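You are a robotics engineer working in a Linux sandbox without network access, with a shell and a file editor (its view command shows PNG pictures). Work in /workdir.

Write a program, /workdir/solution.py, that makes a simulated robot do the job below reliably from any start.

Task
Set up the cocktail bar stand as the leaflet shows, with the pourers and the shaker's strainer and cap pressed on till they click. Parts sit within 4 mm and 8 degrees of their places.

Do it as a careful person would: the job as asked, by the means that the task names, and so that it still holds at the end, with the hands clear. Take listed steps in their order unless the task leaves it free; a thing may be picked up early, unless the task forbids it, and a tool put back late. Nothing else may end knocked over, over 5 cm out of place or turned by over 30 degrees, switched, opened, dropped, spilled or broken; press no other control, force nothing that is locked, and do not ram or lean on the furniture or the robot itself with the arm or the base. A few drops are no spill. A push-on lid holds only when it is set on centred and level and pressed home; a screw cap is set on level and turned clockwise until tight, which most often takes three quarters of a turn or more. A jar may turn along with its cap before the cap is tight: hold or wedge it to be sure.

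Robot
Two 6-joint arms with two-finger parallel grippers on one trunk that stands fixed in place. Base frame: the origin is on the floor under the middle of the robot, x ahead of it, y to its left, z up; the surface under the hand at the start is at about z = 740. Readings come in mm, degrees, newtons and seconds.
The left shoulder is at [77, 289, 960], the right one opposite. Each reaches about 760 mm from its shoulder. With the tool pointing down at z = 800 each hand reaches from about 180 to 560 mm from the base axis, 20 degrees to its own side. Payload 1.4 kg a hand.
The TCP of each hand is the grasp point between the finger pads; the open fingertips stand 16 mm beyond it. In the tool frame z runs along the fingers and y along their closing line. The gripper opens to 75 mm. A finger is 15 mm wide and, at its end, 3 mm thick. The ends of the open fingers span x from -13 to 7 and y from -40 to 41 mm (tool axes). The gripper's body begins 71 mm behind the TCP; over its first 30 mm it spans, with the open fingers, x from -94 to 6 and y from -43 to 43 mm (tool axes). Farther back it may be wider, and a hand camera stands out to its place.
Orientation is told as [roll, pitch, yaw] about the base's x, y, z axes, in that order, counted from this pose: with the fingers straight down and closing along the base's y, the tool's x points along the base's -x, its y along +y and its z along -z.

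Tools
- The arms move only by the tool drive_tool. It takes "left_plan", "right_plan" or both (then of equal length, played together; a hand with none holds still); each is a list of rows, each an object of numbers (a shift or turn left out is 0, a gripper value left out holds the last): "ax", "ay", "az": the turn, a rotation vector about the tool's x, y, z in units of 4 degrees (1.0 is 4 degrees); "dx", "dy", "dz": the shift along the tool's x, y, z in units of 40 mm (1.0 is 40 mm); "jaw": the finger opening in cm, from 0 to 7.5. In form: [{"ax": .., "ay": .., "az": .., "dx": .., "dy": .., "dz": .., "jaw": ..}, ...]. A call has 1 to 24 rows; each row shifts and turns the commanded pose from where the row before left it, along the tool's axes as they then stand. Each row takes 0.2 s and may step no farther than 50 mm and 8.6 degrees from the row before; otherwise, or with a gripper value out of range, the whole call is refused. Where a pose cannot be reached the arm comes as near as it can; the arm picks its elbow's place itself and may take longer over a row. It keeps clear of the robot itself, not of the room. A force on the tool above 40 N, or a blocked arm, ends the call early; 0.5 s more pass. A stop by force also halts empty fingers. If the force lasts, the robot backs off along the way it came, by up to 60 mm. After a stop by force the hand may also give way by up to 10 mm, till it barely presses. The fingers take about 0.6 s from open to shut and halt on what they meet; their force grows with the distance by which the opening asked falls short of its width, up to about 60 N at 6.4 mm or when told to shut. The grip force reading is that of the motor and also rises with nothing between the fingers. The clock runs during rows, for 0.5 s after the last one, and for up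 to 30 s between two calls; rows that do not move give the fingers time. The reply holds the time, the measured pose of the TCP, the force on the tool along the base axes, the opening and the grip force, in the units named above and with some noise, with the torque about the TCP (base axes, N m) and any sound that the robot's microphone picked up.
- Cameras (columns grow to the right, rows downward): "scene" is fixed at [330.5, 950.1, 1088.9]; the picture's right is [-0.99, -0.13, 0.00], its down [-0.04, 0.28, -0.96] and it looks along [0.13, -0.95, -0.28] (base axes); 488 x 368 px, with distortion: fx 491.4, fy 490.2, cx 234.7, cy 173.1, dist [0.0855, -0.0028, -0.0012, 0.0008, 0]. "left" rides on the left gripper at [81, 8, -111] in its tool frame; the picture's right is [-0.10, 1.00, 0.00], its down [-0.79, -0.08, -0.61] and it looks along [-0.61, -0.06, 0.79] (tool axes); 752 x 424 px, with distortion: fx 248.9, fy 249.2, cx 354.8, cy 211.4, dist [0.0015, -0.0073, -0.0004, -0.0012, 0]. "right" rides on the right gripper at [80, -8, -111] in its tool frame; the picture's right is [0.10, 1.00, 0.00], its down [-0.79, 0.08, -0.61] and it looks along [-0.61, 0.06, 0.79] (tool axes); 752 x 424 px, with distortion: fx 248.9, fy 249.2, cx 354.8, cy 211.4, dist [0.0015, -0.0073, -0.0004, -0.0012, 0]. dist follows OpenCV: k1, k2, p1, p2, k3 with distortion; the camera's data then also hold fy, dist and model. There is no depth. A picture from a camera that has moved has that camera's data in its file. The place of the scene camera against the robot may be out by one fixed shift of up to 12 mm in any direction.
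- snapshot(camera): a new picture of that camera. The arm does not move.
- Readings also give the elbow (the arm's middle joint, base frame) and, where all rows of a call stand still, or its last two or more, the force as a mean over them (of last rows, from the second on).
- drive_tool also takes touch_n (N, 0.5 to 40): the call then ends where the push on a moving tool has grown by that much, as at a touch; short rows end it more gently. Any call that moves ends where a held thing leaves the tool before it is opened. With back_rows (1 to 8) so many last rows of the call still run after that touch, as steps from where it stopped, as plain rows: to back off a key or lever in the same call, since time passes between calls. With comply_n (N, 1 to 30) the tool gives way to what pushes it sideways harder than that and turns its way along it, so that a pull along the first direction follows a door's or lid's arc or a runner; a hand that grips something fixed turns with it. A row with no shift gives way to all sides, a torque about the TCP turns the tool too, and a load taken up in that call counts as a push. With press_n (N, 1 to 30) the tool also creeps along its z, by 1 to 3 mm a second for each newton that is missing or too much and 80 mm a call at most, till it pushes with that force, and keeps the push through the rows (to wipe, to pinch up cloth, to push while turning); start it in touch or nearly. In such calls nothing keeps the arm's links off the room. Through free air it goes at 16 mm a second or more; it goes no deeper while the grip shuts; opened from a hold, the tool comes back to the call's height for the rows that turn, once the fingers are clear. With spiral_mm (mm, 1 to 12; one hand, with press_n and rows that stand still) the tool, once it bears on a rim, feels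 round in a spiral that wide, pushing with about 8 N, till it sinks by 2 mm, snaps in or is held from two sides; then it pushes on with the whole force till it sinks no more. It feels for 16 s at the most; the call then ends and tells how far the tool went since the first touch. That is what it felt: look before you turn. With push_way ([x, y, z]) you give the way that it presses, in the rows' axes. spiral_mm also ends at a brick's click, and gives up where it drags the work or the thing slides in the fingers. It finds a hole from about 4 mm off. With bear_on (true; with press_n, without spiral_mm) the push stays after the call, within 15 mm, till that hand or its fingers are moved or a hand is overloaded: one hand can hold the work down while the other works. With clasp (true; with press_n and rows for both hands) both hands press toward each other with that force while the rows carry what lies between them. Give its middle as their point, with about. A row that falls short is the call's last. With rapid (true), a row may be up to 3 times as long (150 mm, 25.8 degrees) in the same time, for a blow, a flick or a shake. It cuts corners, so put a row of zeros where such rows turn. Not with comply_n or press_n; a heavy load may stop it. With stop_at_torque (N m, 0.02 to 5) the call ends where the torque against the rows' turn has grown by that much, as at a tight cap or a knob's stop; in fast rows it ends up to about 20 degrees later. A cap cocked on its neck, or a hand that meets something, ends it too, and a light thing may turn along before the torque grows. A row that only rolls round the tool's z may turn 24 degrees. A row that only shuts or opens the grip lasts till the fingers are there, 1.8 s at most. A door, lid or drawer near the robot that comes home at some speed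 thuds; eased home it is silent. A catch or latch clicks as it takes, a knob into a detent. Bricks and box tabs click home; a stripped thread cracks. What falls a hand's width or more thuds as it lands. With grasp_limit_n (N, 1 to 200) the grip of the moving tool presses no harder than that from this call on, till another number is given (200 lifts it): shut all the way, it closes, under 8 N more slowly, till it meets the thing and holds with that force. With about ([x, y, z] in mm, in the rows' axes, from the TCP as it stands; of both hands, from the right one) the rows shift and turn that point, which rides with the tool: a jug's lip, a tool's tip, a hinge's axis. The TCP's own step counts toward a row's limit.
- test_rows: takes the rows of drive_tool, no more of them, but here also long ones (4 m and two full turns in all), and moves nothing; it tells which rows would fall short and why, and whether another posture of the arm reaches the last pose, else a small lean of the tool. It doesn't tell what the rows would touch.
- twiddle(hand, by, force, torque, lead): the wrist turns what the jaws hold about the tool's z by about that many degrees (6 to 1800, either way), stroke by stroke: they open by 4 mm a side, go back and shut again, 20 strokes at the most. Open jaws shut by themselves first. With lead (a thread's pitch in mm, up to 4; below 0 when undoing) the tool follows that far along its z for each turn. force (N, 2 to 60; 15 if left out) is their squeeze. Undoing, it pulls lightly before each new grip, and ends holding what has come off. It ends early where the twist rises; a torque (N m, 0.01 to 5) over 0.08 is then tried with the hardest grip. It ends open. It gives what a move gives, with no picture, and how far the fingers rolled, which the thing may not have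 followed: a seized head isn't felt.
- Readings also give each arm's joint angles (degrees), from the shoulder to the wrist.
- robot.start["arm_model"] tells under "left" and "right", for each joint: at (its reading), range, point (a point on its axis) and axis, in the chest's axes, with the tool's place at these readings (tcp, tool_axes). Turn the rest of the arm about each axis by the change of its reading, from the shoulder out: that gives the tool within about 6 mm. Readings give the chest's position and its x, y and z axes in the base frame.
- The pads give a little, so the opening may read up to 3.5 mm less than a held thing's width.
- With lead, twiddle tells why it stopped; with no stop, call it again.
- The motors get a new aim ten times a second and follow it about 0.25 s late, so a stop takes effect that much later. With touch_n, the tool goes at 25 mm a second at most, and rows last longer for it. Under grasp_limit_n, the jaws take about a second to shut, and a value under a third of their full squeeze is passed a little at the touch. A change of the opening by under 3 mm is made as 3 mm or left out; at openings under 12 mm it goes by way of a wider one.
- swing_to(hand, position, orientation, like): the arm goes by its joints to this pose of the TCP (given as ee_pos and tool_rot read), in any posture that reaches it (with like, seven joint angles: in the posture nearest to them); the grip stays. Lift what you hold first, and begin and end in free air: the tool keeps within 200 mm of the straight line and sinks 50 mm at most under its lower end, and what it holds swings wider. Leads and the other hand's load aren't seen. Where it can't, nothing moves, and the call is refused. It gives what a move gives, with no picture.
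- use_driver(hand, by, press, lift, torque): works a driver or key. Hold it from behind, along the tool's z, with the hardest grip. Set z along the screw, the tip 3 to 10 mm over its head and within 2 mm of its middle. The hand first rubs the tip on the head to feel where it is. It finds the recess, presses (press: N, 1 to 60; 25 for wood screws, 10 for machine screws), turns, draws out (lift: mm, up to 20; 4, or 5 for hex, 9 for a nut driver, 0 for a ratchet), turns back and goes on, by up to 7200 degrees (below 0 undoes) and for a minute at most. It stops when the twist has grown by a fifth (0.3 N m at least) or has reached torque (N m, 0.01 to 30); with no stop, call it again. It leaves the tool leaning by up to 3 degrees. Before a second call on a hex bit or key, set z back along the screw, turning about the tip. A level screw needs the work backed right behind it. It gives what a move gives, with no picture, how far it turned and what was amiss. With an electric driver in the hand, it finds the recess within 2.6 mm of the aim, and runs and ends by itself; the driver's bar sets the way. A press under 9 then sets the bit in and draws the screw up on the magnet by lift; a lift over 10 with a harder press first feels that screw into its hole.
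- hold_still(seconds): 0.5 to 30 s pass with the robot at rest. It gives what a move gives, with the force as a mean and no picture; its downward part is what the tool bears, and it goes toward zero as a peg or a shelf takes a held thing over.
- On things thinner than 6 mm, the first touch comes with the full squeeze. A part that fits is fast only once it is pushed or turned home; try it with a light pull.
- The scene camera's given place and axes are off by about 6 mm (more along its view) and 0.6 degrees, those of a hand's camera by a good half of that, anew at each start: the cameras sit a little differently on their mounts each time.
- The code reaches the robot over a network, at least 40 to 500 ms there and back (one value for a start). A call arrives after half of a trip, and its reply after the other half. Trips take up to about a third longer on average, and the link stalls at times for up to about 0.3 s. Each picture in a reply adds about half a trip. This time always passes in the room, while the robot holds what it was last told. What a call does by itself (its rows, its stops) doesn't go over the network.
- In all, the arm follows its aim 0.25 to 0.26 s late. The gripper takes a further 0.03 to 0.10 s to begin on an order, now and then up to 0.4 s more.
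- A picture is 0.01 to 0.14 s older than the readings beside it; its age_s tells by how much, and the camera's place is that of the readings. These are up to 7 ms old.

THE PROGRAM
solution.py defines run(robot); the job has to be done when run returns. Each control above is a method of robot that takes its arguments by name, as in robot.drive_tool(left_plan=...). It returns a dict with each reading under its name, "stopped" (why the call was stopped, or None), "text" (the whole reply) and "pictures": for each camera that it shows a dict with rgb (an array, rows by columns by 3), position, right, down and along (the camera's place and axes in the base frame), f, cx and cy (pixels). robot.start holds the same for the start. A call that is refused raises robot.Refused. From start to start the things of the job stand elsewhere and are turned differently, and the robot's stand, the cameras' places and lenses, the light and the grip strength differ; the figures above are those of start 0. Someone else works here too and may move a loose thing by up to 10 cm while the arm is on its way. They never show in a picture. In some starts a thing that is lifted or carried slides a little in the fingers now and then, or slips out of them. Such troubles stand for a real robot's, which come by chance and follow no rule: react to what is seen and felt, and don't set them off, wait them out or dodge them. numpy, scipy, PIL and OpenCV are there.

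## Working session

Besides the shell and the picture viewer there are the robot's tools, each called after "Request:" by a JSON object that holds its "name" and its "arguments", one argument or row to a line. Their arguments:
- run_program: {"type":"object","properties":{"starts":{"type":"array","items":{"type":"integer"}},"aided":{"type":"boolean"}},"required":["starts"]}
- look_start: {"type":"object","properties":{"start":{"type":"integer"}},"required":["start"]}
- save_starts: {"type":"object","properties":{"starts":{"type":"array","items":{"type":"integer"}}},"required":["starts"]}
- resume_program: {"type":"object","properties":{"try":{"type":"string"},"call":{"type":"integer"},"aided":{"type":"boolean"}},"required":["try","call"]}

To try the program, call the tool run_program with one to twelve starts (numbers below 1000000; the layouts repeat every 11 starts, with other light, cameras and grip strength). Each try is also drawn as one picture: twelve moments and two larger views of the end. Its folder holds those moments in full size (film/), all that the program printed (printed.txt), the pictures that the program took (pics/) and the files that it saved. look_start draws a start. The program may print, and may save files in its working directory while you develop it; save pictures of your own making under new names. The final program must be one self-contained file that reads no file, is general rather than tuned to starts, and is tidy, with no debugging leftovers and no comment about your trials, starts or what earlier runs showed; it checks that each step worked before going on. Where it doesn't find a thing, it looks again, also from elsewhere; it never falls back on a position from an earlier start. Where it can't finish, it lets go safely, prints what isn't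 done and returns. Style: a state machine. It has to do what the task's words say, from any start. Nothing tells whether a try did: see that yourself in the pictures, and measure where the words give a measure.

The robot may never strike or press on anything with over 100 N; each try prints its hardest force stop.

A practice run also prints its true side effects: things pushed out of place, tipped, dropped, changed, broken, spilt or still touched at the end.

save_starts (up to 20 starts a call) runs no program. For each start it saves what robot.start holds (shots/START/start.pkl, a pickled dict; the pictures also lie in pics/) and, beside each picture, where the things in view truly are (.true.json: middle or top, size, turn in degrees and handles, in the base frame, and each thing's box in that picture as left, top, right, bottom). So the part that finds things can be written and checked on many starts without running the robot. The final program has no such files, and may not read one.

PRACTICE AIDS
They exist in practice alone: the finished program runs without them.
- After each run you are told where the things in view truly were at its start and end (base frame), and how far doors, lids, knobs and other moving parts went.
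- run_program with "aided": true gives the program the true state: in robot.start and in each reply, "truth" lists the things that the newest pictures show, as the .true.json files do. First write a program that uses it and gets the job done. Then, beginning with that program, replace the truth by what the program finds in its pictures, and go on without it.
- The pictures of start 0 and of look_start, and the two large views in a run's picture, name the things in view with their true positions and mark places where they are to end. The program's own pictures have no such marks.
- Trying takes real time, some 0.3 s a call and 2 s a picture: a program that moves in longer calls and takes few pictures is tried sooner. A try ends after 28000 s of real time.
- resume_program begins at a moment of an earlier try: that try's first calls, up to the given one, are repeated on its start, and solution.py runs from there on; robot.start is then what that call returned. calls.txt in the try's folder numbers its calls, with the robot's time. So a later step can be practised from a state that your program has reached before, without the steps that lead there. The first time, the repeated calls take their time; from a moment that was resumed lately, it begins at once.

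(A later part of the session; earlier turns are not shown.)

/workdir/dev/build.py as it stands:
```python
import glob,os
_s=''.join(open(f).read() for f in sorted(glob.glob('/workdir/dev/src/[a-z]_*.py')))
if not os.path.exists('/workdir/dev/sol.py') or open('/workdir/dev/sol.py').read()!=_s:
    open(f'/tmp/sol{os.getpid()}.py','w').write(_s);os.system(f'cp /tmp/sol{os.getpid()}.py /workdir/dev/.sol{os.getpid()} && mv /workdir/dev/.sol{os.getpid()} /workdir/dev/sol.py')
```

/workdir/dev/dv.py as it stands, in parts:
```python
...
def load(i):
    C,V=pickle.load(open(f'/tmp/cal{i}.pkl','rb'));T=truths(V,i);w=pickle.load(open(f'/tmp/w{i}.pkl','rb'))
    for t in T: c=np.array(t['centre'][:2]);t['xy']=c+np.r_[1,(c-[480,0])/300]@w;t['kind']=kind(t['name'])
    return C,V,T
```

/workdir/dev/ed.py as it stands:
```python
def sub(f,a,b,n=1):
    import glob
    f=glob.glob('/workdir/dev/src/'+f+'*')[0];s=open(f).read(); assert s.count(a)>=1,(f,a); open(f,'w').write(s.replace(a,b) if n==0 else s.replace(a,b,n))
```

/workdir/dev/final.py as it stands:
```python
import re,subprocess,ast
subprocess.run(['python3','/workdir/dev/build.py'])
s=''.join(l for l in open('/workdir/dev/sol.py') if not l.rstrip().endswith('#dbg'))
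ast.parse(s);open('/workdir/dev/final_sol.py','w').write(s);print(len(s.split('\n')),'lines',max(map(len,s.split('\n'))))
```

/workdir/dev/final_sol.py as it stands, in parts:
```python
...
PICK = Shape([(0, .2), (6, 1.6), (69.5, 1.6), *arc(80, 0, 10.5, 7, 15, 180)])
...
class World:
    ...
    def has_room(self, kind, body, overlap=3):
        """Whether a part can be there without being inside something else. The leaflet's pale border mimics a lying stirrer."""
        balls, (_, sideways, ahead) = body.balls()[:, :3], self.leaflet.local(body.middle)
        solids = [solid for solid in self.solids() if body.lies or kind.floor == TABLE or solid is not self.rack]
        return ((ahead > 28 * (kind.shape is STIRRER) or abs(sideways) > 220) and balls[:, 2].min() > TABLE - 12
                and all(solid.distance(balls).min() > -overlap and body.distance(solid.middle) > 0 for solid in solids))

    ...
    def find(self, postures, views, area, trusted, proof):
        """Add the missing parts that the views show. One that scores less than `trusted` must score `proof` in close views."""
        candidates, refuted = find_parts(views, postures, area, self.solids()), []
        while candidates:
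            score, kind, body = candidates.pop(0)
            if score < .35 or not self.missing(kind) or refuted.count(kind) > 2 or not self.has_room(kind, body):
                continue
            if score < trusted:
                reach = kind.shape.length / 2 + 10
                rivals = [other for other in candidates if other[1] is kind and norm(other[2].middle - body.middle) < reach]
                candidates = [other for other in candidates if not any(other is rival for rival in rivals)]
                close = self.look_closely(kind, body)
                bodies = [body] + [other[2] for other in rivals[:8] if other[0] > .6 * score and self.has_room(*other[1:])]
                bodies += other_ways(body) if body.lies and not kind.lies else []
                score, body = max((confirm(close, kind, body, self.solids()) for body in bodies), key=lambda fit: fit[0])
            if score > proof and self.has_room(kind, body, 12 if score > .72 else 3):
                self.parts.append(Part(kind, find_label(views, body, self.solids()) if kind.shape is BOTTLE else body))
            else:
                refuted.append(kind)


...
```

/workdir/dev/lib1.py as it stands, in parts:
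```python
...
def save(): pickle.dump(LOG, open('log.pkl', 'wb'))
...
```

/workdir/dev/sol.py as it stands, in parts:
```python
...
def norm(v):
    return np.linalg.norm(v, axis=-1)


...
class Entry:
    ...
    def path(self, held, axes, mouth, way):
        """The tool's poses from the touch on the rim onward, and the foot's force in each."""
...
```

```bash
cd /workdir/runs; grep -h -A400 "candidate" 059_start303/printed.txt | grep -E "candidate|confirmed|pick.*:" | grep -A1 -E "candidate pick|^pick" | tail -60 | cut -c1-170
```

```text
  candidate pick [ 558.8 -175.5  789.2] [0. 0. 1.] 2.29 T[-1, -3, 0] z[744.0, 835.0] tilt2 yaw-81.0
  candidate red [469.8 372.5 787.5] [0. 0. 1.] 2.29 T[3, -5, 0] z[740.0, 835.0] tilt0 yaw150.0
--
  candidate pick [ 536.8 -376.5  789.2] [0. 0. 1.] 1.94 T[-2, -4, 0] z[744.0, 835.0] tilt2 yaw-81.0
  candidate pick [ 561.8 -218.5  789.2] [0. 0. 1.] 1.78 T[0, -6, 0] z[744.0, 835.0] tilt2 yaw-81.0
  candidate pourer [ 345.6 -308.3  749.8] [-0.7  0.7  0. ] 1.76 T[-2, -5, 0] z[740.0, 760.0] tilt90 yaw140.0
--
  candidate pick [ 528.8 -334.5  789.2] [0. 0. 1.] 1.6 T[-1, -3, 0] z[744.0, 835.0] tilt2 yaw-81.0
  candidate pourer [ 664.1 -283.3  749.8] [1.  0.3 0. ] 1.58 T[-1, -8, 0] z[740.0, 760.0] tilt90 yaw13.0
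--
  candidate pick [515.4 136.  774.6] [-0.  -1.   0.1] 1.42 T[-54, 51, 16] z[745.0, 837.0] tilt4 yaw-40.0
  confirmed 0.32 [513.2 143.6 773.6] [ 0.1 -1.   0.1] T[-52, 43, 17] z[745.0, 837.0] tilt4 yaw-40.0
  candidate pick [450.4  86.4 774.6] [0.2 1.  0.1] 1.11 T[11, 101, 16] z[745.0, 837.0] tilt4 yaw-40.0
  confirmed 0.75 [446.8  67.6 770.6] [-0.2 -1.   0.1] T[14, 119, 20] z[745.0, 837.0] tilt4 yaw-40.0
--
  candidate pick [ 495.9 -282.   759.6] [-0.8 -0.5 -0.4] 3.57 T[-2, -5, 4] z[735.0, 793.0] tilt117 yaw-69.0
  confirmed 1.92 [ 496.2 -281.7  763.8] [-0.7 -0.5 -0.5] T[-2, -5, 0] z[735.0, 793.0] tilt117 yaw-69.0
--
  candidate pick [451.2  89.1 774.6] [0.2 1.  0.1] 1.24 T[7, 29, 16] z[745.0, 837.0] tilt4 yaw102.0
  confirmed 0.78 [446.1  67.6 773.3] [-0.1 -1.   0.1] T[12, 50, 18] z[745.0, 837.0] tilt4 yaw102.0
--
  candidate pick [514.7 133.2 774.6] [-0.  -1.   0.1] 1.21 T[-55, 20, 16] z[745.0, 837.0] tilt4 yaw4.0
  confirmed 0.53 [516.8 148.3 773. ] [ 0.1 -1.   0. ] T[-57, 5, 18] z[745.0, 837.0] tilt4 yaw4.0
  candidate pick [445.7 -10.4 774.6] [-0.2  1.   0.1] 1.1 T[12, 128, 16] z[745.0, 837.0] tilt4 yaw102.0
  confirmed 0.66 [438.1  -7.4 774.2] [0.1 1.  0.1] T[20, 125, 17] z[745.0, 837.0] tilt4 yaw102.0
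  candidate pick [454.2 127.  774.6] [0.1 1.  0.1] 0.89 T[4, -9, 16] z[745.0, 837.0] tilt4 yaw102.0
  confirmed 0 [454.2 127.  774.6] [0.1 1.  0.1] T[4, -9, 16] z[745.0, 837.0] tilt4 yaw102.0
  candidate pick [665.  -61.5 744.6] [1.  0.  0.1] 1.88 T[0, -7, 0] z[733.0, 757.0] tilt86 yaw-87.0
  confirmed 1.39 [661.8 -65.2 744. ] [1.  0.1 0. ] T[3, -3, 1] z[733.0, 757.0] tilt86 yaw-87.0
```

```bash
cd /workdir/dev; sed -n '/^class Kind/,$p' src/b_shapes.py | head -120
```

```text
class Kind:
    """A kind of part: its shape, the heights on it that show its colour, and the score of a sure find."""

    def __init__(self, name, shape, colour, heights, sure, count=1, floor=TABLE, lies=False, rim=0):
        self.name, self.shape, self.colour, self.heights, self.sure = name, shape, colour, heights, sure
        self.count, self.floor, self.lies, self.rim = count, floor, lies, rim

    def resting(self, lying, floor, yaw=0.):
        """The part on a floor, over the origin: upright, or on its side with its top toward the heading `yaw`."""
        if not lying:
            return Body(self.shape, floor * UP)
        height, radius = self.shape.profile.T
        slopes = np.linspace(-.4, .4, 81)
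        lifts = (radius + slopes[:, None] * (.45 * self.shape.length - height)).max(1)
        slope = slopes[lifts.argmin()]
        axis = unit(heading(np.float64(yaw)) + slope * UP)
        foot = (floor + lifts.min()) * UP - .45 * self.shape.length * axis
        return Body(self.shape, foot - (foot + np.mean(self.heights) * axis) * [1, 1, 0], axis)


RACK_FLOOR = 744.
KINDS = {kind.name: kind for kind in (
    *(Kind(colour, BOTTLE, colour, (20, 62, 82), .25) for colour in ('orange', 'green', 'red')),
    Kind('jar', JAR, 'brass', (58, 68), .3),
    Kind('tin', TIN, 'steel', (100,), .25, rim=27),
    Kind('strainer', STRAINER, 'steel', (30, 45), .22, rim=14),
    Kind('jigger', JIGGER, 'steel', (50,), .28, rim=20.5),
    Kind('cap', CAP, 'steel', (24,), .25, rim=14.5),
    Kind('muddler', MUDDLER, 'walnut', (45, 90, 132), .25, floor=RACK_FLOOR),
    Kind('stirrer', STIRRER, 'steel', (141,), .2, floor=RACK_FLOOR),
    Kind('pick', PICK, 'olive', (79,), .14, count=4, floor=RACK_FLOOR),
    Kind('pourer', POURER, 'brass', (18,), .14, count=3, lies=True))}
```

```bash
cd /workdir/runs; cat > /tmp/cf.py <<'E'
import glob,re,collections
import numpy as np
rows=collections.defaultdict(list)
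for f in sorted(glob.glob('/workdir/runs/0[45]*/printed.txt')):
    L=open(f).read().splitlines()
    kind=None
    for l in L:
        m=re.match(r'\s*candidate (\w+) ',l)
        if m: kind=m.group(1)
        m=re.match(r'\s*confirmed (\S+) \[(.*?)\] \[(.*?)\] T\[(.*?)\].*tilt(\d+)',l)
        if m:
            s=float(m.group(1)); mid=np.array(m.group(2).split(),float); ax=np.array(m.group(3).split(),float); T=np.array(m.group(4).split(','),float)
            if s>.33:
                rows[kind].append((s,np.linalg.norm(T)<20,abs(ax[2])<.7,mid[2],f.split('/')[3]))
for k,v in rows.items():
    print(k)
    for real in (True,False):
        for lies in (True,False):
            x=sorted((round(s,2),int(z)) for s,r,l,z,f in v if r==real and l==lies)
            if x: print('   real' if real else '   FALSE','lying' if lies else 'upright',len(x),' '.join(f'{s}@{z}' for s,z in x[:14] ) if real else ' '.join(f'{s}@{z}' for s,z in x[-14:]))
E
python3 /tmp/cf.py
```

```text
stirrer
   real lying 4 0.96@745 1.04@772 1.09@758 1.13@756
   real upright 21 0.4@817 0.42@816 0.53@817 0.55@816 0.57@816 0.58@817 0.6@814 0.6@816 0.6@818 0.61@815 0.61@817 0.62@818 0.63@816 0.64@816
   FALSE lying 5 0.34@749 0.36@777 0.39@744 0.41@745 0.51@772
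   FALSE upright 1 0.76@816
strainer
   real lying 2 0.75@758 0.78@762
   real upright 16 0.53@759 0.63@759 0.68@757 0.72@759 0.72@759 0.73@758 0.83@759 0.85@760 0.86@760 0.9@759 0.91@760 0.92@759 0.94@760 0.94@762
pourer
   real lying 35 0.57@749 0.79@749 0.82@750 0.91@749 0.97@749 0.99@750 1.04@748 1.05@747 1.13@748 1.15@748 1.16@747 1.19@747 1.2@746 1.22@749
   FALSE lying 2 1.37@747 1.43@748
tin
   real lying 3 0.74@773 0.8@762 1.03@763
   real upright 17 0.95@784 1.02@787 1.03@787 1.03@787 1.03@788 1.04@786 1.05@788 1.08@788 1.09@788 1.1@786 1.1@787 1.11@787 1.11@788 1.12@787
   FALSE lying 10 0.38@768 0.4@754 0.42@793 0.43@766 0.46@746 0.47@765 0.5@761 0.53@767 0.6@812 0.93@762
   FALSE upright 1 0.51@819
cap
   real upright 1 0.85@753
jigger
   real lying 2 0.75@755 0.78@756
   real upright 26 0.43@764 0.44@761 0.47@761 0.53@763 0.61@762 0.68@762 0.7@762 0.73@764 0.83@764 0.84@763 0.84@763 0.84@764 0.85@764 0.86@764
   FALSE upright 1 0.53@795
pick
   real lying 13 1.39@744 1.57@746 1.64@756 1.71@745 1.72@745 1.82@744 1.84@761 1.88@743 1.92@763 1.95@744 1.99@767 2.04@760 2.08@758
   real upright 7 0.94@790 0.94@790 0.95@789 1.01@788 1.03@789 1.15@787 1.19@788
   FALSE lying 5 0.53@773 0.59@753 0.66@774 0.75@770 0.78@773
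jar
   real lying 3 0.81@759 0.83@762 0.94@761
   real upright 5 0.44@773 0.46@771 0.46@772 0.51@771 0.53@771
orange
   real lying 4 2.06@757 2.1@757 2.16@757 2.26@756
red
   real lying 2 2.15@758 2.37@757
muddler
   real lying 6 1.95@748 1.96@751 1.98@772 2.03@766 2.06@774 2.07@750
green
   real lying 5 2.02@756 2.04@755 2.04@757 2.04@757 2.16@755
```

```bash
cd /workdir/dev; cat > /tmp/e.py <<'E'
from ed import sub
sub('i', """            if score > proof and self.has_room(kind, body, 12 if score > .72 else 3):
""", """            # A lying pick shows very plainly, whereas the stand's edges mimic one faintly.
            proven = score > proof * (1.5 if body.lies and kind.shape is PICK else 1)
            if proven and self.has_room(kind, body, 12 if score > .72 else 3):
""")
E
cp /tmp/e.py e_tmp.py; ./py e_tmp.py; rm e_tmp.py; python3 build.py && python3 final.py && python3 lint.py; diff final_v1.py final_sol.py; wc -l final_sol.py
```

```text
2648 lines 140
267c267
<         self.stands = bool(self.profile[0, 1] > 10)
---
>         self.stands, self.stands_on_head = (self.profile[[0, -1], 1] > 10).tolist()
287c287,288
<         self.lies = bool(self.axis[2] < .7)
---
>         self.upright, self.on_head = bool(self.axis[2] >= .7), bool(self.axis[2] < -.7 and shape.stands_on_head)
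>         self.lies = not (self.upright or self.on_head)
294a296,298
>     def end_for_end(self):
>         return self.moved(turn(np.pi * (UP if self.lies else self.front)), 0, self.middle)
> 
846c850
<     def __init__(self, kind, lying, board=None, likelihood=1.):
---
>     def __init__(self, kind, lying, board=None, likelihood=1., on_head=False):
848c852
<         self.likelihood = 1. if lying == kind.lies and not board else likelihood
---
>         self.likelihood = 1. if lying == kind.lies and not (board or on_head) else likelihood
852,853c856,860
<         self.levels = [round(z / 2) * 2 for z in self.bodies[0].at(kind.heights)[:, 2]]
<         self.rim = 0 if lying else kind.rim
---
>         self.bodies = [body.end_for_end() for body in self.bodies] if on_head else self.bodies
>         self.heights, self.rim = kind.heights, 0 if lying else kind.rim
>         if on_head and kind.rim:
>             self.heights, self.rim = (0,), kind.shape.profile[0, 1]
>         self.levels = [round(z / 2) * 2 for z in self.bodies[0].at(self.heights)[:, 2]]
901c908
<     closeness = np.array([view_weight(view, np.array([body.at(posture.kind.heights[-1]) for posture, body in trials]))
---
>     closeness = np.array([view_weight(view, np.array([body.at(posture.heights[-1]) for posture, body in trials]))
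914c921
<                 colour = sample(view.likeness(kind.colour), view.project(body.at(kind.heights) + shifts[:, None])).mean((1, 2))
---
>                 colour = sample(view.likeness(kind.colour), view.project(body.at(posture.heights) + shifts[:, None])).mean((1, 2))
995a1003,1004
>     if not body.lies:
>         return [body.end_for_end()] * body.shape.stands_on_head
1412c1421
<     if not part.body.lies and max(part.body.foot[2], part.kind.floor) > TABLE + 2:
---
>     if part.body.upright and max(part.body.foot[2], part.kind.floor) > TABLE + 2:
1504c1513
<     grips = rough_grips(part.kind) if part.body.lies else LOW_GRIPS.get(part.kind.shape, [])
---
>     grips = rough_grips(part.kind) if part.body.lies else LOW_GRIPS.get(part.kind.shape, []) * part.body.upright
1763c1772
<                 and not part.body.lies and norm((part.body.middle - place)[:2]) < 170]
---
>                 and part.body.upright and norm((part.body.middle - place)[:2]) < 170]
1772a1782,1783
>         if kind in self.strayed and kind.shape.stands_on_head:
>             postures += [Posture(kind, False, board, .9, on_head=True) for board in (None, self.stand)]
1816,1818c1827,1833
<                 bodies += other_ways(body) if body.lies and not kind.lies else []
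<                 score, body = max((confirm(close, kind, body, self.solids()) for body in bodies), key=lambda fit: fit[0])
<             if score > proof and self.has_room(kind, body, 12 if score > .72 else 3):
---
>                 bodies += other_ways(body) if (body.lies or kind in self.strayed) and not kind.lies else []
>                 # The cap's outline is much the same either way up, so on its head it has to fit clearly better.
>                 score, body = max((confirm(close, kind, body, self.solids()) for body in bodies),
>                                   key=lambda fit: fit[0] * (.89 if fit[1].on_head else 1))
>             # A lying pick shows very plainly, whereas the stand's edges mimic one faintly.
>             proven = score > proof * (1.5 if body.lies and kind.shape is PICK else 1)
>             if proven and self.has_room(kind, body, 12 if score > .72 else 3):
1993a2009,2012
> # For laying down a part that stands on its head.
> HEAD_GRIPS = {shape: [Grip(grip.held, grip.width, grip.penalty, rough=True)
>                       for grip in side_grips(shape, height, (-133, -126, -119, -112), best=-126, pad=LOW_PAD)]
>               for shape, height in ((JAR, 20), (TIN, 30), (JIGGER, 10), (STRAINER, 6), (CAP, 8))}
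2001c2020,2021
<     return GRIPS[part.kind.shape] + FALLEN_GRIPS.get(part.kind.shape, []) * part.body.lies
---
>     shape, body = part.kind.shape, part.body
>     return GRIPS[shape] + FALLEN_GRIPS.get(shape, []) * (not body.upright) + HEAD_GRIPS.get(shape, []) * body.on_head
2092c2112
<         spots += table_spots(world, part, shape.stands, part.body.lies)
---
>         spots += table_spots(world, part, shape.stands, not part.body.upright)
2258,2261c2278,2283
<         if body.lies and body.shape in (TIN, JIGGER) and arm.opening > 25 and abs(arm.opening + 1 - grip.width) > 3:
<             self.part.body = body.moved(turn(np.pi * UP), 0, body.middle)
<             raise Trouble('the part lies the other way round')
<         if not max(grip.width - 6, grip.width / 2 - 1.5) < arm.opening < grip.width + 4:
---
>         closed_well = max(grip.width - 6, grip.width / 2 - 1.5) < arm.opening < grip.width + 4
>         odd_width = abs(arm.opening + 1 - grip.width) > 3 if body.lies else self.part.kind in self.world.strayed and not closed_well
>         if odd_width and body.shape in (TIN, JIGGER) and arm.opening > 25 and not self.part.seat:
>             self.part.body = body.end_for_end()
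>             raise Trouble('the part is the other way round')
>         if not closed_well:
2477c2499
<         """Look at a part that has been let go. One that can't stand, and is in no hole, has toppled and must be found anew."""
---
>         """Look at a part that has been let go. One that was stood on the table is found anew if it may not be upright there."""
2479c2501,2502
<         if not (body.lies or body.shape.stands or self.part.seat or self.spot and self.spot.depth):
---
>         unsure = not body.shape.stands or body.shape is CAP and self.part.kind in self.world.strayed
>         if unsure and not (body.lies or self.part.seat or self.spot and self.spot.depth):
2581c2604
<         arm.lift(min(body.at(body.shape.length)[2] + 50 - arm.pose[0][2], 70), 6)
---
>         arm.lift(min(body.at([0, body.shape.length])[:, 2].max() + 50 - arm.pose[0][2], 70), 6)
2647 final_sol.py
```

```bash
cd /workdir/dev; cp final_sol.py ../solution.py; cp final_sol.py final_v2.py; python3 -c "import ast;ast.parse(open('../solution.py').read())"; grep -c dbg ../solution.py
```

```text
0
```

Request:
{"name": "run_program", "arguments": {
  "starts": [312,313,314,315,316,317],
  "aided": false
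}}

```text
start 312: the program ran to its end; ended at 3022 s after 1874 calls; force stops 0; side effects: none; picture: runs/060_start312/film.png
truly, at the start (base frame, mm): orange bitters bottle middle [427.0, 520.0, 787.0], turned -104.0 degrees; green bitters bottle middle [507.0, 527.0, 787.0], turned 113.0 degrees; red bitters bottle middle [405.0, 371.0, 787.0], turned 85.0 degrees; olive pick middle [462.0, -247.0, 789.0], turned -93.0 degrees; olive pick middle [460.0, -291.0, 789.0], turned -93.0 degrees; olive pick middle [523.0, -98.0, 789.0], turned -93.0 degrees; olive pick middle [519.0, -143.0, 789.0], turned -93.0 degrees; steel stirrer middle [519.0, -205.0, 819.0], turned -93.0 degrees; wooden muddler middle [514.0, -272.0, 815.0], turned -93.0 degrees; olive jar middle [325.0, 481.0, 774.0], turned -80.0 degrees; steel jigger middle [536.0, 354.0, 765.0], turned 171.0 degrees; shaker tin middle [204.0, -236.0, 790.0], turned 161.0 degrees; brass pourer middle [606.0, 120.0, 750.0], turned 52.0 degrees; brass pourer middle [308.0, 95.0, 750.0], turned -106.0 degrees; brass pourer middle [385.0, -39.0, 750.0], turned 66.0 degrees; shaker strainer middle [600.0, -115.0, 762.0], turned -104.0 degrees
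truly, at the end (base frame, mm): orange bitters bottle middle [486.0, 272.0, 803.0], turned -88.0 degrees; green bitters bottle middle [486.0, 209.0, 803.0], turned -90.0 degrees; red bitters bottle middle [486.0, 144.0, 803.0], turned -89.0 degrees; olive pick middle [411.0, 220.0, 791.0], turned -49.0 degrees; olive pick middle [409.0, 251.0, 791.0], turned -35.0 degrees; olive pick middle [411.0, 185.0, 791.0], turned -50.0 degrees; olive pick middle [411.0, 286.0, 791.0], turned -47.0 degrees; steel stirrer middle [413.0, 71.0, 819.0], turned -73.0 degrees; wooden muddler middle [488.0, 90.0, 819.0], turned -79.0 degrees; olive jar middle [412.0, 126.0, 792.0], turned -121.0 degrees; steel jigger middle [408.0, 25.0, 785.0], turned 152.0 degrees; shaker tin middle [484.0, 31.0, 808.0], turned 81.0 degrees; brass pourer middle [486.0, 144.0, 861.0], turned -163.0 degrees; brass pourer middle [486.0, 272.0, 861.0], turned -164.0 degrees; brass pourer middle [486.0, 209.0, 861.0], turned 91.0 degrees; shaker strainer middle [484.0, 31.0, 871.0], turned -84.0 degrees
orange: stopped in row 9 (left hand): the held thing left the tool; the commanded pose is now the measured one
pick 1: stopped in row 8 (left hand): the held thing left the tool; the commanded pose is now the measured one
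pick 4: the part does not go in
pick 4: the part is lost
The stand is set up.

start 313: the program ran to its end; ended at 2814 s after 1638 calls; force stops 0; side effects: none; picture: runs/060_start313/film.png
truly, at the start (base frame, mm): orange bitters bottle middle [570.0, 417.0, 787.0], turned 128.0 degrees; green bitters bottle middle [617.0, 310.0, 787.0], turned -66.0 degrees; red bitters bottle middle [245.0, 432.0, 787.0], turned -77.0 degrees; olive pick middle [540.0, -225.0, 789.0], turned -88.0 degrees; olive pick middle [541.0, -269.0, 789.0], turned -88.0 degrees; olive pick middle [590.0, -71.0, 789.0], turned -88.0 degrees; olive pick middle [589.0, -117.0, 789.0], turned -88.0 degrees; steel stirrer middle [594.0, -179.0, 819.0], turned -88.0 degrees; wooden muddler middle [594.0, -246.0, 815.0], turned -88.0 degrees; olive jar middle [352.0, 392.0, 774.0], turned -126.0 degrees; steel jigger middle [341.0, 123.0, 765.0], turned 110.0 degrees; shaker tin middle [336.0, 29.0, 790.0], turned -84.0 degrees; brass pourer middle [452.0, -334.0, 750.0], turned -156.0 degrees; brass pourer middle [496.0, -228.0, 750.0], turned 179.0 degrees; brass pourer middle [501.0, -54.0, 750.0], turned 48.0 degrees; shaker strainer middle [378.0, -61.0, 762.0], turned -4.0 degrees
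truly, at the end (base frame, mm): orange bitters bottle middle [536.0, 271.0, 803.0], turned -91.0 degrees; green bitters bottle middle [537.0, 208.0, 803.0], turned -88.0 degrees; red bitters bottle middle [536.0, 145.0, 803.0], turned -88.0 degrees; olive pick middle [462.0, 220.0, 791.0], turned -38.0 degrees; olive pick middle [462.0, 186.0, 791.0], turned -58.0 degrees; olive pick middle [461.0, 288.0, 791.0], turned -58.0 degrees; olive pick middle [462.0, 252.0, 791.0], turned -51.0 degrees; steel stirrer middle [459.0, 71.0, 820.0], turned -59.0 degrees; wooden muddler middle [538.0, 91.0, 819.0], turned -71.0 degrees; olive jar middle [462.0, 126.0, 792.0], turned -137.0 degrees; steel jigger middle [458.0, 25.0, 785.0], turned 151.0 degrees; shaker tin middle [534.0, 30.0, 808.0], turned -53.0 degrees; brass pourer middle [536.0, 271.0, 861.0], turned -134.0 degrees; brass pourer middle [537.0, 208.0, 861.0], turned -176.0 degrees; brass pourer middle [536.0, 145.0, 861.0], turned 157.0 degrees; shaker strainer middle [534.0, 30.0, 871.0], turned 28.0 degrees
The stand is set up.

start 314: the program ran to its end; ended at 1941 s after 1233 calls; force stops 0; side effects: none; picture: runs/060_start314/film.png
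truly, at the start (base frame, mm): orange bitters bottle middle [416.0, 266.0, 787.0], turned 174.0 degrees; green bitters bottle middle [720.0, 388.0, 787.0], turned -112.0 degrees; red bitters bottle middle [473.0, 367.0, 787.0], turned 150.0 degrees; olive pick middle [528.0, -338.0, 789.0], turned -81.0 degrees; olive pick middle [535.0, -381.0, 789.0], turned -81.0 degrees; olive pick middle [558.0, -179.0, 789.0], turned -81.0 degrees; olive pick middle [562.0, -225.0, 789.0], turned -81.0 degrees; steel stirrer middle [576.0, -285.0, 819.0], turned -81.0 degrees; wooden muddler middle [584.0, -352.0, 815.0], turned -81.0 degrees; olive jar middle [429.0, 548.0, 774.0], turned 95.0 degrees; steel jigger middle [580.0, 309.0, 765.0], turned 160.0 degrees; shaker tin middle [290.0, -429.0, 790.0], turned 140.0 degrees; brass pourer middle [631.0, -46.0, 750.0], turned -174.0 degrees; brass pourer middle [663.0, -291.0, 750.0], turned 13.0 degrees; brass pourer middle [344.0, -313.0, 750.0], turned 140.0 degrees; shaker strainer middle [417.0, -173.0, 762.0], turned -179.0 degrees
truly, at the end (base frame, mm): orange bitters bottle middle [536.0, 172.0, 803.0], turned -89.0 degrees; green bitters bottle middle [535.0, 108.0, 803.0], turned -88.0 degrees; red bitters bottle middle [536.0, 44.0, 803.0], turned -91.0 degrees; olive pick middle [460.0, 188.0, 791.0], turned -39.0 degrees; olive pick middle [461.0, 151.0, 791.0], turned -30.0 degrees; olive pick middle [462.0, 86.0, 791.0], turned -50.0 degrees; olive pick middle [461.0, 120.0, 791.0], turned -40.0 degrees; steel stirrer middle [462.0, -28.0, 820.0], turned -70.0 degrees; wooden muddler middle [538.0, -10.0, 819.0], turned -56.0 degrees; olive jar middle [461.0, 26.0, 792.0], turned 56.0 degrees;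 steel jigger middle [457.0, -76.0, 785.0], turned 143.0 degrees; shaker tin middle [534.0, -70.0, 808.0], turned -147.0 degrees; brass pourer middle [535.0, 108.0, 861.0], turned -163.0 degrees; brass pourer middle [536.0, 44.0, 861.0], turned -158.0 degrees; brass pourer middle [536.0, 172.0, 861.0], turned -170.0 degrees; shaker strainer middle [534.0, -70.0, 871.0], turned 160.0 degrees
The stand is set up.

start 315: the program ran to its end; ended at 2744 s after 1561 calls; force stops 0; side effects: none; picture: runs/060_start315/film.png
truly, at the start (base frame, mm): orange bitters bottle middle [357.0, -38.0, 787.0], turned 77.0 degrees; green bitters bottle middle [454.0, 409.0, 787.0], turned -166.0 degrees; red bitters bottle middle [493.0, 290.0, 787.0], turned 93.0 degrees; olive pick middle [579.0, -303.0, 789.0], turned -95.0 degrees; olive pick middle [575.0, -347.0, 789.0], turned -95.0 degrees; olive pick middle [646.0, -156.0, 789.0], turned -95.0 degrees; olive pick middle [639.0, -201.0, 789.0], turned -95.0 degrees; steel stirrer middle [638.0, -264.0, 819.0], turned -95.0 degrees; wooden muddler middle [630.0, -330.0, 815.0], turned -95.0 degrees; olive jar middle [300.0, 66.0, 774.0], turned -106.0 degrees; steel jigger middle [316.0, 365.0, 765.0], turned -80.0 degrees; shaker tin middle [638.0, 0.0, 790.0], turned -155.0 degrees; brass pourer middle [380.0, -357.0, 750.0], turned -73.0 degrees; brass pourer middle [657.0, -378.0, 750.0], turned 39.0 degrees; brass pourer middle [463.0, -415.0, 750.0], turned 110.0 degrees; shaker strainer middle [366.0, -191.0, 762.0], turned 172.0 degrees
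truly, at the end (base frame, mm): orange bitters bottle middle [535.0, 172.0, 803.0], turned -86.0 degrees; green bitters bottle middle [535.0, 108.0, 803.0], turned -91.0 degrees; red bitters bottle middle [536.0, 45.0, 803.0], turned -89.0 degrees; olive pick middle [461.0, 154.0, 791.0], turned -48.0 degrees; olive pick middle [461.0, 188.0, 791.0], turned -23.0 degrees; olive pick middle [461.0, 85.0, 791.0], turned -64.0 degrees; olive pick middle [461.0, 120.0, 791.0], turned -63.0 degrees; steel stirrer middle [463.0, -27.0, 819.0], turned -64.0 degrees; wooden muddler middle [538.0, -10.0, 819.0], turned -76.0 degrees; olive jar middle [461.0, 27.0, 792.0], turned -56.0 degrees; steel jigger middle [457.0, -76.0, 785.0], turned -139.0 degrees; shaker tin middle [534.0, -70.0, 808.0], turned -172.0 degrees; brass pourer middle [535.0, 172.0, 861.0], turned -143.0 degrees; brass pourer middle [657.0, -378.0, 750.0], turned 39.0 degrees; brass pourer middle [535.0, 108.0, 861.0], turned -168.0 degrees; shaker strainer middle [534.0, -69.0, 871.0], turned 173.0 degrees
red pourer: the part was not found
red pourer: the part was not found
red pourer: the part was not found
pick 1: the part is not where it was
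pick 1: the part is lost
Not done: red pourer

start 316: the program ran to its end; ended at 2637 s after 1787 calls; force stops 0; side effects: none; picture: runs/060_start316/film.png
truly, at the start (base frame, mm): orange bitters bottle middle [317.0, 124.0, 787.0], turned -2.0 degrees; green bitters bottle middle [340.0, 333.0, 787.0], turned 10.0 degrees; red bitters bottle middle [671.0, 410.0, 787.0], turned 82.0 degrees; olive pick middle [507.0, -285.0, 789.0], turned -98.0 degrees; olive pick middle [502.0, -329.0, 789.0], turned -98.0 degrees; olive pick middle [582.0, -142.0, 789.0], turned -98.0 degrees; olive pick middle [573.0, -187.0, 789.0], turned -98.0 degrees; steel stirrer middle [568.0, -249.0, 819.0], turned -98.0 degrees; wooden muddler middle [557.0, -315.0, 815.0], turned -98.0 degrees; olive jar middle [346.0, 524.0, 774.0], turned 11.0 degrees; steel jigger middle [487.0, 485.0, 765.0], turned -28.0 degrees; shaker tin middle [650.0, 128.0, 790.0], turned -110.0 degrees; brass pourer middle [389.0, -45.0, 750.0], turned 61.0 degrees; brass pourer middle [650.0, 41.0, 750.0], turned 48.0 degrees; brass pourer middle [639.0, -311.0, 750.0], turned 165.0 degrees; shaker strainer middle [423.0, -369.0, 762.0], turned -125.0 degrees
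truly, at the end (base frame, mm): orange bitters bottle middle [535.0, 223.0, 803.0], turned -89.0 degrees; green bitters bottle middle [535.0, 159.0, 803.0], turned -90.0 degrees; red bitters bottle middle [536.0, 94.0, 803.0], turned -91.0 degrees; olive pick middle [461.0, 136.0, 791.0], turned -71.0 degrees; olive pick middle [460.0, 170.0, 791.0], turned -52.0 degrees; olive pick middle [461.0, 203.0, 791.0], turned -73.0 degrees; olive pick middle [458.0, 234.0, 791.0], turned -72.0 degrees; steel stirrer middle [458.0, 22.0, 820.0], turned -85.0 degrees; wooden muddler middle [539.0, 40.0, 819.0], turned -101.0 degrees; olive jar middle [461.0, 76.0, 792.0], turned -9.0 degrees; steel jigger middle [458.0, -26.0, 785.0], turned -49.0 degrees; shaker tin middle [534.0, -20.0, 808.0], turned -129.0 degrees; brass pourer middle [535.0, 223.0, 861.0], turned 99.0 degrees; brass pourer middle [536.0, 94.0, 861.0], turned -154.0 degrees; brass pourer middle [535.0, 159.0, 861.0], turned 113.0 degrees; shaker strainer middle [534.0, -20.0, 871.0], turned -94.0 degrees
green: stopped in row 5 (left hand): the held thing left the tool; the commanded pose is now the measured one
pick 2: the part does not go in
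The stand is set up.

start 317: the program ran to its end; ended at 1998 s after 1216 calls; force stops 0; side effects: none; picture: runs/060_start317/film.png
truly, at the start (base frame, mm): orange bitters bottle middle [453.0, 463.0, 787.0], turned 104.0 degrees; green bitters bottle middle [372.0, 318.0, 787.0], turned -135.0 degrees; red bitters bottle middle [335.0, 91.0, 787.0], turned -91.0 degrees; olive pick middle [587.0, -285.0, 789.0], turned -89.0 degrees; olive pick middle [588.0, -329.0, 789.0], turned -89.0 degrees; olive pick middle [639.0, -132.0, 789.0], turned -89.0 degrees; olive pick middle [637.0, -177.0, 789.0], turned -89.0 degrees; steel stirrer middle [642.0, -239.0, 819.0], turned -89.0 degrees; wooden muddler middle [641.0, -306.0, 815.0], turned -89.0 degrees; olive jar middle [327.0, 443.0, 774.0], turned 16.0 degrees; steel jigger middle [487.0, 373.0, 765.0], turned -8.0 degrees; shaker tin middle [458.0, -116.0, 790.0], turned -97.0 degrees; brass pourer middle [394.0, -21.0, 750.0], turned 161.0 degrees; brass pourer middle [368.0, -77.0, 750.0], turned 84.0 degrees; brass pourer middle [608.0, -51.0, 750.0], turned 121.0 degrees; shaker strainer middle [285.0, -243.0, 762.0], turned 9.0 degrees
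truly, at the end (base frame, mm): orange bitters bottle middle [536.0, 222.0, 803.0], turned -88.0 degrees; green bitters bottle middle [536.0, 159.0, 803.0], turned -92.0 degrees; red bitters bottle middle [536.0, 94.0, 803.0], turned -90.0 degrees; olive pick middle [462.0, 204.0, 791.0], turned -37.0 degrees; olive pick middle [459.0, 237.0, 791.0], turned -57.0 degrees; olive pick middle [461.0, 135.0, 791.0], turned -57.0 degrees; olive pick middle [462.0, 170.0, 791.0], turned -58.0 degrees; steel stirrer middle [463.0, 24.0, 819.0], turned -68.0 degrees; wooden muddler middle [538.0, 40.0, 819.0], turned -68.0 degrees; olive jar middle [461.0, 76.0, 792.0], turned -23.0 degrees; steel jigger middle [457.0, -26.0, 785.0], turned -18.0 degrees; shaker tin middle [534.0, -20.0, 808.0], turned -108.0 degrees; brass pourer middle [536.0, 159.0, 861.0], turned -162.0 degrees; brass pourer middle [536.0, 222.0, 861.0], turned -148.0 degrees; brass pourer middle [536.0, 94.0, 861.0], turned 170.0 degrees; shaker strainer middle [534.0, -20.0, 871.0], turned 62.0 degrees
The stand is set up.
```

```bash
cd /workdir; ls runs | tail -7; ls runs/060_start315 runs/060_start315/pics | head -30; ls runs/060_start315/pics | wc -l; cat runs/060_start315/printed.txt
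```

```text
059_start305
060_start312
060_start313
060_start314
060_start315
060_start316
060_start317
runs/060_start315:
calls.txt
film
film.png
pics
printed.txt
solution.py

runs/060_start315/pics:
000_left.json
000_left.png
000_right.json
000_right.png
000_scene.json
000_scene.png
006_left.json
006_left.png
008_left.json
008_left.png
011_left.json
011_left.png
013_left.json
013_left.png
016_left.json
016_left.png
018_left.json
018_left.png
021_left.json
021_left.png
023_left.json
800
red pourer: the part was not found
red pourer: the part was not found
red pourer: the part was not found
pick 1: the part is not where it was
pick 1: the part is lost
Not done: red pourer
```

Request:
{"name": "look_start", "arguments": {
  "start": 315
}}

```text
clock: 0.0
left_ee_pos: [299.3, 395.6, 961.3]
left_tool_rot: [0.3, 1.2, 0.7]
left_contact_force: [-0.2, 0.3, 0.4]
left_wrist_torque: [0.02, -0.02, 0.0]
left_width: 75.1
left_gripper_force: 0.1
left_joint angles: [-18.4, 7.0, 0.0, 101.7, 72.4, 90.6, -17.7]
left_elbow: [109.0, 315.8, 1222.1]
right_ee_pos: [358.1, -293.5, 963.4]
right_tool_rot: [0.7, -0.1, 0.2]
right_contact_force: [0.8, -0.3, 0.6]
right_wrist_torque: [0.02, -0.03, -0.03]
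right_width: 75.1
right_gripper_force: 0.0
right_joint angles: [0.8, 15.4, 0.0, 90.8, 73.7, 89.3, 0.5]
right_elbow: [149.9, -299.0, 1214.9]
chest position: [0.0, -0.0, 960.0]
chest axes: [[1.0, 0.0, 0.0], [0.0, 1.0, 0.0], [0.0, 0.0, 1.0]]
pictures: runs/061_start315/pics/000_scene.png, runs/061_start315/pics/000_right.png, runs/061_start315/pics/000_left.png
```

View /workdir/runs/061_start315/pics/000_right.png

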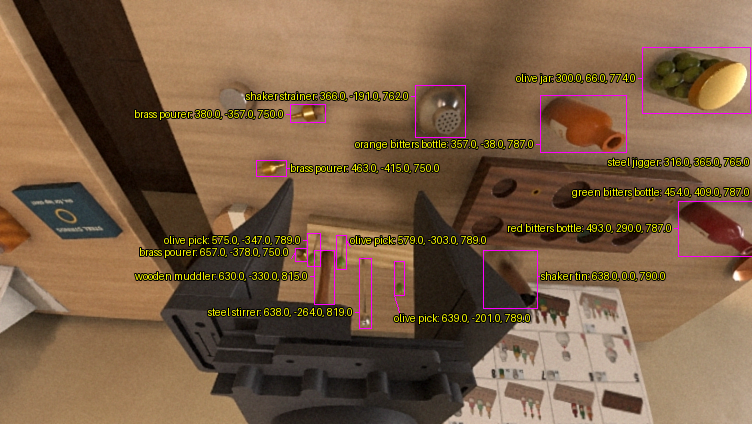

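```bash
cd /workdir; cat dev/sheet.py; cat runs/060_start315/pics/006_left.json; cat dev/src/g_room.py | head -70; grep -n "RACK_SIZE\|LEAFLET_SIZE\|LEAFLET_LEAN" dev/src/b_shapes.py; for f in runs/0[345]*_start*/printed.txt; do n=$(basename $(dirname $f)); s=${n##*start}; if [ $((s % 11)) = 7 ]; then echo $n; grep -h -A1 "candidate pourer" $f | head -8 | cut -c1-140; fi; done
```

```text
import sys,glob,os
from PIL import Image, ImageDraw
run=sys.argv[1];a,b=int(sys.argv[2]),int(sys.argv[3]);n=int(sys.argv[4]) if len(sys.argv)>4 else 20
d={int(os.path.basename(f).split('_')[0]):f for f in glob.glob(f'/workdir/runs/{run}/pics/*.png')}
ks=sorted(k for k in d if a<=k<=b)
if len(ks)>n: ks=[ks[round(i*(len(ks)-1)/(n-1))] for i in range(n)]
c=4 if len(ks)>9 else 3 if len(ks)>4 else 2
W=1400//c;H=W*424//752
sheet=Image.new('RGB',(W*c,H*((len(ks)+c-1)//c)))
for i,k in enumerate(ks):
    im=Image.open(d[k]).convert('RGB').resize((W,H),Image.LANCZOS);ImageDraw.Draw(im).text((3,3),os.path.basename(d[k]),fill='yellow')
    sheet.paste(im,(i%c*W,i//c*H))
sheet.save('/workdir/v/a.jpg',quality=88)
{"position": [330.3, 561.2, 1055.3], "right": [0.4262, 0.9043, 0.0259], "down": [0.5843, -0.2969, 0.7552], "along": [0.6907, -0.3068, -0.6549], "f": 248.9, "cx": 354.8, "cy": 211.4, "fy": 249.2, "dist": [0.0015, -0.0073, -0.0004, -0.0012, 0], "model": "radial", "age_s": 0.021}

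# ---------------------------------------------------------------- keeping clear

# The robot's own body, with the margin that the robot keeps from it.
PLATFORM = Board((400, 862, 92), {}).put(-28, 0, 0, floor=777)
ARM_POSTS = [Body(Shape([(0, 65), (290, 65)]), arm_base(side) - 105 * UP) for side in SIGN]
TRUNK = Body(Shape([(0, 130), (600, 130)]), [-120, 0, 800])
FAR = 40.


def clearance(solids, side, joints, tcp, axes, balls):
    """For each pose, the least distance (up to FAR) from the hand's balls to the solids, and to the table."""
    links = forward(side, joints)[2][:, 1:]
    centres = np.concatenate([tcp[:, None] + balls[:, :3] @ axes.transpose(0, 2, 1), links], 1)
    radii = np.r_[balls[:, 3], 48, 42]
    gaps = np.full(len(tcp), FAR)
    for solid in solids:
        pose, ball = np.nonzero(((centres - solid.middle) ** 2).sum(-1) < (solid.reach + FAR + radii) ** 2)
        np.minimum.at(gaps, pose, solid.distance(centres[pose, ball]) - radii[ball])
    return gaps, (centres[..., 2] - radii).min(1) - TABLE


def find_path(arm, goal, solids, balls, held=None):
    """Corners of a joint path that keeps clear, with a margin that grows away from its ends."""
    if not joint_room(goal) > -1:
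        raise OutOfReach(f'a place is out of the {arm.side} arm\'s reach')
    ends = np.array([arm.read, goal])
    end_tcp, end_axes = arm.tool(ends)
    end_gaps, end_heights = clearance(solids, arm.side, ends, end_tcp, end_axes, balls)
    cruise = np.clip(end_heights.min() - 5, 115, 165)

    def cost(paths):
        share = np.linspace(0, 1, 36 // (paths.shape[1] - 1) + 1)[1:, None]
        joints = (paths[:, :-1, None] * (1 - share) + paths[:, 1:, None] * share).reshape(-1, 6)
        tcp, axes = arm.tool(joints)
        gaps, heights = clearance(solids, arm.side, joints, tcp, axes, balls)
        away = tcp[:, None] - end_tcp
        short = ((end_gaps - 1 + .25 * norm(away)).min(1).clip(None, 30) - gaps).clip(0)
        # Away from its ends a path also clears a part that may have been moved since it was seen.
        short += .4 * ((end_heights - 2 + .8 * norm(away[..., :2])).min(1).clip(None, cruise) - heights).clip(0)
        if held is not None:
            short += 100 * ((end_axes @ held.axis)[:, 2].min() - .1 - (axes @ held.axis)[:, 2]).clip(0)
        short = short.reshape(len(paths), -1)
        return short.max(1) + short.mean(1), norm(np.diff(paths, axis=1) * [1, 1, 1, .5, .5, .3]).sum(1)

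    best, (least, _) = ends, cost(ends[None])
    least = least[0]
    mean, spread = np.array([[0, 0, 60., 0]] * 2), np.array([[40, 40, 50, .15]] * 2)
    for _ in range(6):
        if least < 1:
            break
        offsets = mean + spread * RNG.normal(size=(50, 2, 4))
        axes = turn((offsets[..., 3:] * end_axes[:, :, 1]).reshape(-1, 3)).reshape(-1, 2, 3, 3) @ end_axes
        corners = arm.joints_for(end_tcp + offsets[..., :3], axes)
        good = joint_room(corners).min(1) > 2
        if not good.any():
            mean, spread = .7 * mean, 1.2 * spread
            continue
        paths = np.array([[ends[0], *pair, ends[1]] for pair in corners[good]])
        short, length = cost(paths)
        order = np.argsort(short + length)
        if short[order[0]] < least:
            best, least = paths[order[0]], short[order[0]]
        mean = offsets[good][order[:5]].mean(0)
    if least > 12:
        raise OutOfReach(f'no clear way for the {arm.side} arm')
    return best[1:]
60:RACK_SIZE = (92, 240, 24)
63:LEAFLET_SIZE, LEAFLET_LEAN = (300, 420, 20), np.radians(28)
038_start7
  candidate pourer [ 461.4 -413.4  749.8] [-0.5  0.9  0. ] 1.68 T[2, -2, 0] z[740.0, 760.0] tilt90 yaw110.0
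  candidate pourer [ 381.9 -357.7  749.8] [ 0.3 -1.   0. ] 1.68 T[-2, 1, 0] z[740.0, 760.0] tilt90 yaw-73.0
  candidate pick [ 637.7 -200.3  789.2] [0. 0. 1.] 1.5 T[1, -1, 0] z[744.0, 835.0] tilt2 yaw-95.0
--
  candidate pourer [ 657.9 -375.2  749.8] [0.7 0.7 0. ] 0.93 T[-1, -3, 0] z[740.0, 760.0] tilt90 yaw39.0
  confirmed 0.81 [ 660.8 -374.7  748.4] [ 0.8  0.6 -0. ] T[-4, -3, 2] z[740.0, 760.0] tilt90 yaw39.0
--
  candidate pourer [ 644.3 -415.9  749.8] [1. 0. 0.] 0.81 T[-4, -1, 0] z[736.0, 764.0] tilt90 yaw81.0
040_start18
  candidate pourer [ 461.8 -414.2  749.8] [-0.3  1.   0. ] 1.45 T[1, -1, 0] z[740.0, 760.0] tilt90 yaw110.0
  confirmed 1.31 [ 461.8 -412.8  748.5] [-0.3  0.9  0. ] T[1, -2, 1] z[740.0, 760.0] tilt90 yaw110.0
--
  candidate pourer [ 381.1 -357.9  749.8] [ 0.3 -1.   0. ] 1.33 T[-1, 1, 0] z[740.0, 760.0] tilt90 yaw-73.0
  confirmed 1.5 [ 378.5 -359.4  748.5] [ 0.3 -1.  -0. ] T[1, 2, 1] z[740.0, 760.0] tilt90 yaw-73.0
--
  candidate pourer [ 655.1 -375.4  749.8] [0.7 0.7 0. ] 0.99 T[2, -3, 0] z[740.0, 760.0] tilt90 yaw39.0
  confirmed 0.57 [ 657.5 -376.7  749.8] [ 0.8  0.6 -0. ] T[0, -1, 0] z[740.0, 760.0] tilt90 yaw39.0
054_start304
057_start304
059_start304
  candidate pourer [ 380.1 -357.7  749.8] [ 0.3 -1.   0. ] 1.95 T[0, 1, 0] z[740.0, 760.0] tilt90 yaw-73.0
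  candidate pick [ 645.9 -156.4  789.2] [0. 0. 1.] 1.75 T[0, 0, 0] z[744.0, 835.0] tilt2 yaw-95.0
--
  candidate pourer [ 461.8 -413.   749.8] [-0.3  1.   0. ] 1.42 T[1, -2, 0] z[740.0, 760.0] tilt90 yaw110.0
  confirmed 1.57 [ 461.6 -412.5  749. ] [-0.3  0.9  0. ] T[1, -3, 1] z[740.0, 760.0] tilt90 yaw110.0
--
  candidate pourer [ 655.1 -375.2  749.8] [0.7 0.7 0. ] 1.02 T[2, -3, 0] z[740.0, 760.0] tilt90 yaw39.0
  confirmed 0.79 [ 658.2 -376.9  749.3] [ 0.8  0.6 -0. ] T[-1, -1, 1] z[740.0, 760.0] tilt90 yaw39.0
```

```bash
cd /workdir/dev; cat use.sh; cat x7.py; cat build.py; sed -n 1,40p harness.py | cut -c1-160; grep -n "RNG =" src/*.py
```

```text
#!/bin/bash
cd /workdir/dev && python3 build.py && python3 -c "import $1" && printf "import sys\nsys.path.insert(0,'/workdir/dev')\nfrom $1 import run\n# $(date)\n" > ../solution.py
from harness import *
import harness
ONLY=None
def run(robot,only=None,res=None,cap=2200):
    R=proxy(robot);job=Job(R);state=job.survey
    if res: job,state=resume(R,*res)
    if only:
        for k in STEPS: job.setbacks[k]=0 if any(k.startswith(o) for o in only) else job.PATIENCE
    t0=time.process_time()
    while state and R.n<cap:
        if state.__name__ in('plan','search','recover','finish'): mark(R,job,state)
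        else: print(f'[{R.n} {R.clock:.0f}s] {state.__name__}')
        try: state=state()
        except (Trouble,robot.Refused) as e:
            print('TROUBLE',end=' ');state=job.note(e)
        except Exception as e:
            print('CRASH',traceback.format_exc()[-900:]);state=job.note(e)
    import resource;print('cpu',round(time.process_time()-t0),'mem',resource.getrusage(0).ru_maxrss//1000)
    harness.summary(R,job)
import glob,os
_s=''.join(open(f).read() for f in sorted(glob.glob('/workdir/dev/src/[a-z]_*.py')))
if not os.path.exists('/workdir/dev/sol.py') or open('/workdir/dev/sol.py').read()!=_s:
    open(f'/tmp/sol{os.getpid()}.py','w').write(_s);os.system(f'cp /tmp/sol{os.getpid()}.py /workdir/dev/.sol{os.getpid()} && mv /workdir/dev/.sol{os.getpid()} /workdir/dev/sol.py')
import sys,os,pickle,time,traceback
sys.path.insert(0,'/workdir/dev')
from sol import *
import sol
np.set_printoptions(precision=1,suppress=True,linewidth=170)
class Proxy:
    def __init__(s,robot): s._r=robot;s.n=0;s.start=robot.start;s.Refused=robot.Refused;s.log=[];s.truth={};s.clock=0;s.note(robot.start)
    def note(s,r):
        s.clock=r.get('clock',s.clock);s.last_truth=r.get('truth') or getattr(s,'last_truth',None)
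        if r.get('truth'): s.log.append((s.n,s.clock,[(t['name'],t['centre'],t['tilt'],t['yaw']) for t in r['truth']]))
    def __getattr__(s,k):
        if k.startswith('_'): raise AttributeError(k)
        f=getattr(s._r,k)
        def call(**kw):
            s.n+=1;r=f(**kw);s.note(r)
            if k!='snapshot':
                ex={a:b for a,b in r.items() if b and type(s._r).__name__!='Fake' and not any(w in a for w in ('ee_pos','tool_rot','contact_force','wrist_torque
                if ex: print('   ! call',s.n,k,ex)
            return r
        return call
class Pk(pickle.Pickler):
    def persistent_id(s,o):
        if isinstance(o,Proxy): return 'robot'
        if isinstance(o,Kind): return 'K'+o.name
        if isinstance(o,Shape): return next(('S'+k.name for k in KINDS.values() if k.shape is o),None)
def dump(o,name):
    with open(name,'wb') as f: Pk(f).dump(o)
def undump(name,robot=None):
    u=pickle.Unpickler(open(name,'rb'));u.persistent_load=lambda i: robot if i=='robot' else KINDS[i[1:]] if i[0]=='K' else KINDS[i[1:]].shape
    return u.load()
def checkpoint(R,o,tag):
    dump((R.n,o),f'cp_{tag}.pkl');print(f'CHECKPOINT {tag} call {R.n} clock {R.clock}')
def restore(R,run,tag):
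    R.n,o=undump(f'/workdir/runs/{run}/cp_{tag}.pkl',R);return o
def keep(view,tag,**extra):
    v=copy.copy(view);v.cache={};v.truth=truth.R.last_truth;v.call=truth.R.n;v.__dict__.update(extra);os.makedirs('views',exist_ok=True);keep.n+=1
    dump(v,f'views/{keep.n:03d}_{tag}.pkl')
keep.n=0
def tkind(n): return n.split()[0] if 'bottle' in n else n.split()[-1]
def truth_of(R,kind,near=None):
src/a_kin.py:16:RNG = np.random.default_rng(0)
```

```bash
cd /workdir; cat > /tmp/v.py <<'E'
import json,glob,os,numpy as np
from PIL import Image,ImageDraw
P=np.array([657,-378,750.])
out=[]
for f in sorted(glob.glob('/workdir/runs/060_start315/pics/*_*.json'),key=lambda f:int(os.path.basename(f).split('_')[0])):
    c=json.load(open(f)); d=P-np.array(c['position']); z=d@c['along']
    if z<50 or 'scene' in f: continue
    u=c['cx']+c['f']*(d@c['right'])/z; v=c['cy']+c['f']*(d@c['down'])/z
    if 30<u<720 and 20<v<400 and np.linalg.norm(d)<420: out.append((f,u,v,np.linalg.norm(d)))
print(len(out),[(os.path.basename(f)[:-5],int(d)) for f,u,v,d in out])
out=out[:40]
S=Image.new('RGB',(8*170,5*170))
for i,(f,u,v,d) in enumerate(out):
    im=Image.open(f[:-5]+'.png').convert('RGB').crop((int(u)-55,int(v)-55,int(u)+55,int(v)+55)).resize((170,170),Image.LANCZOS)
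    ImageDraw.Draw(im).text((2,2),os.path.basename(f)[:-5]+' %d'%d,fill='yellow'); S.paste(im,(i%8*170,i//8*170))
S.save('/workdir/v/a.jpg',quality=90)
E
python3 /tmp/v.py
```

```text
32 [('032_right', 384), ('056_right', 414), ('061_right', 408), ('101_right', 390), ('120_right', 386), ('133_right', 267), ('135_right', 258), ('137_right', 250), ('372_right', 349), ('380_right', 347), ('549_right', 381), ('641_right', 419), ('646_right', 372), ('648_right', 281), ('650_right', 320), ('682_right', 270), ('684_right', 250), ('686_right', 266), ('689_right', 259), ('691_right', 281), ('693_right', 299), ('781_right', 416), ('788_right', 414), ('922_right', 229), ('999_right', 268), ('1016_right', 271), ('1132_right', 357), ('1156_right', 396), ('1158_right', 260), ('1172_right', 266), ('1376_right', 267), ('1393_right', 275)]
```

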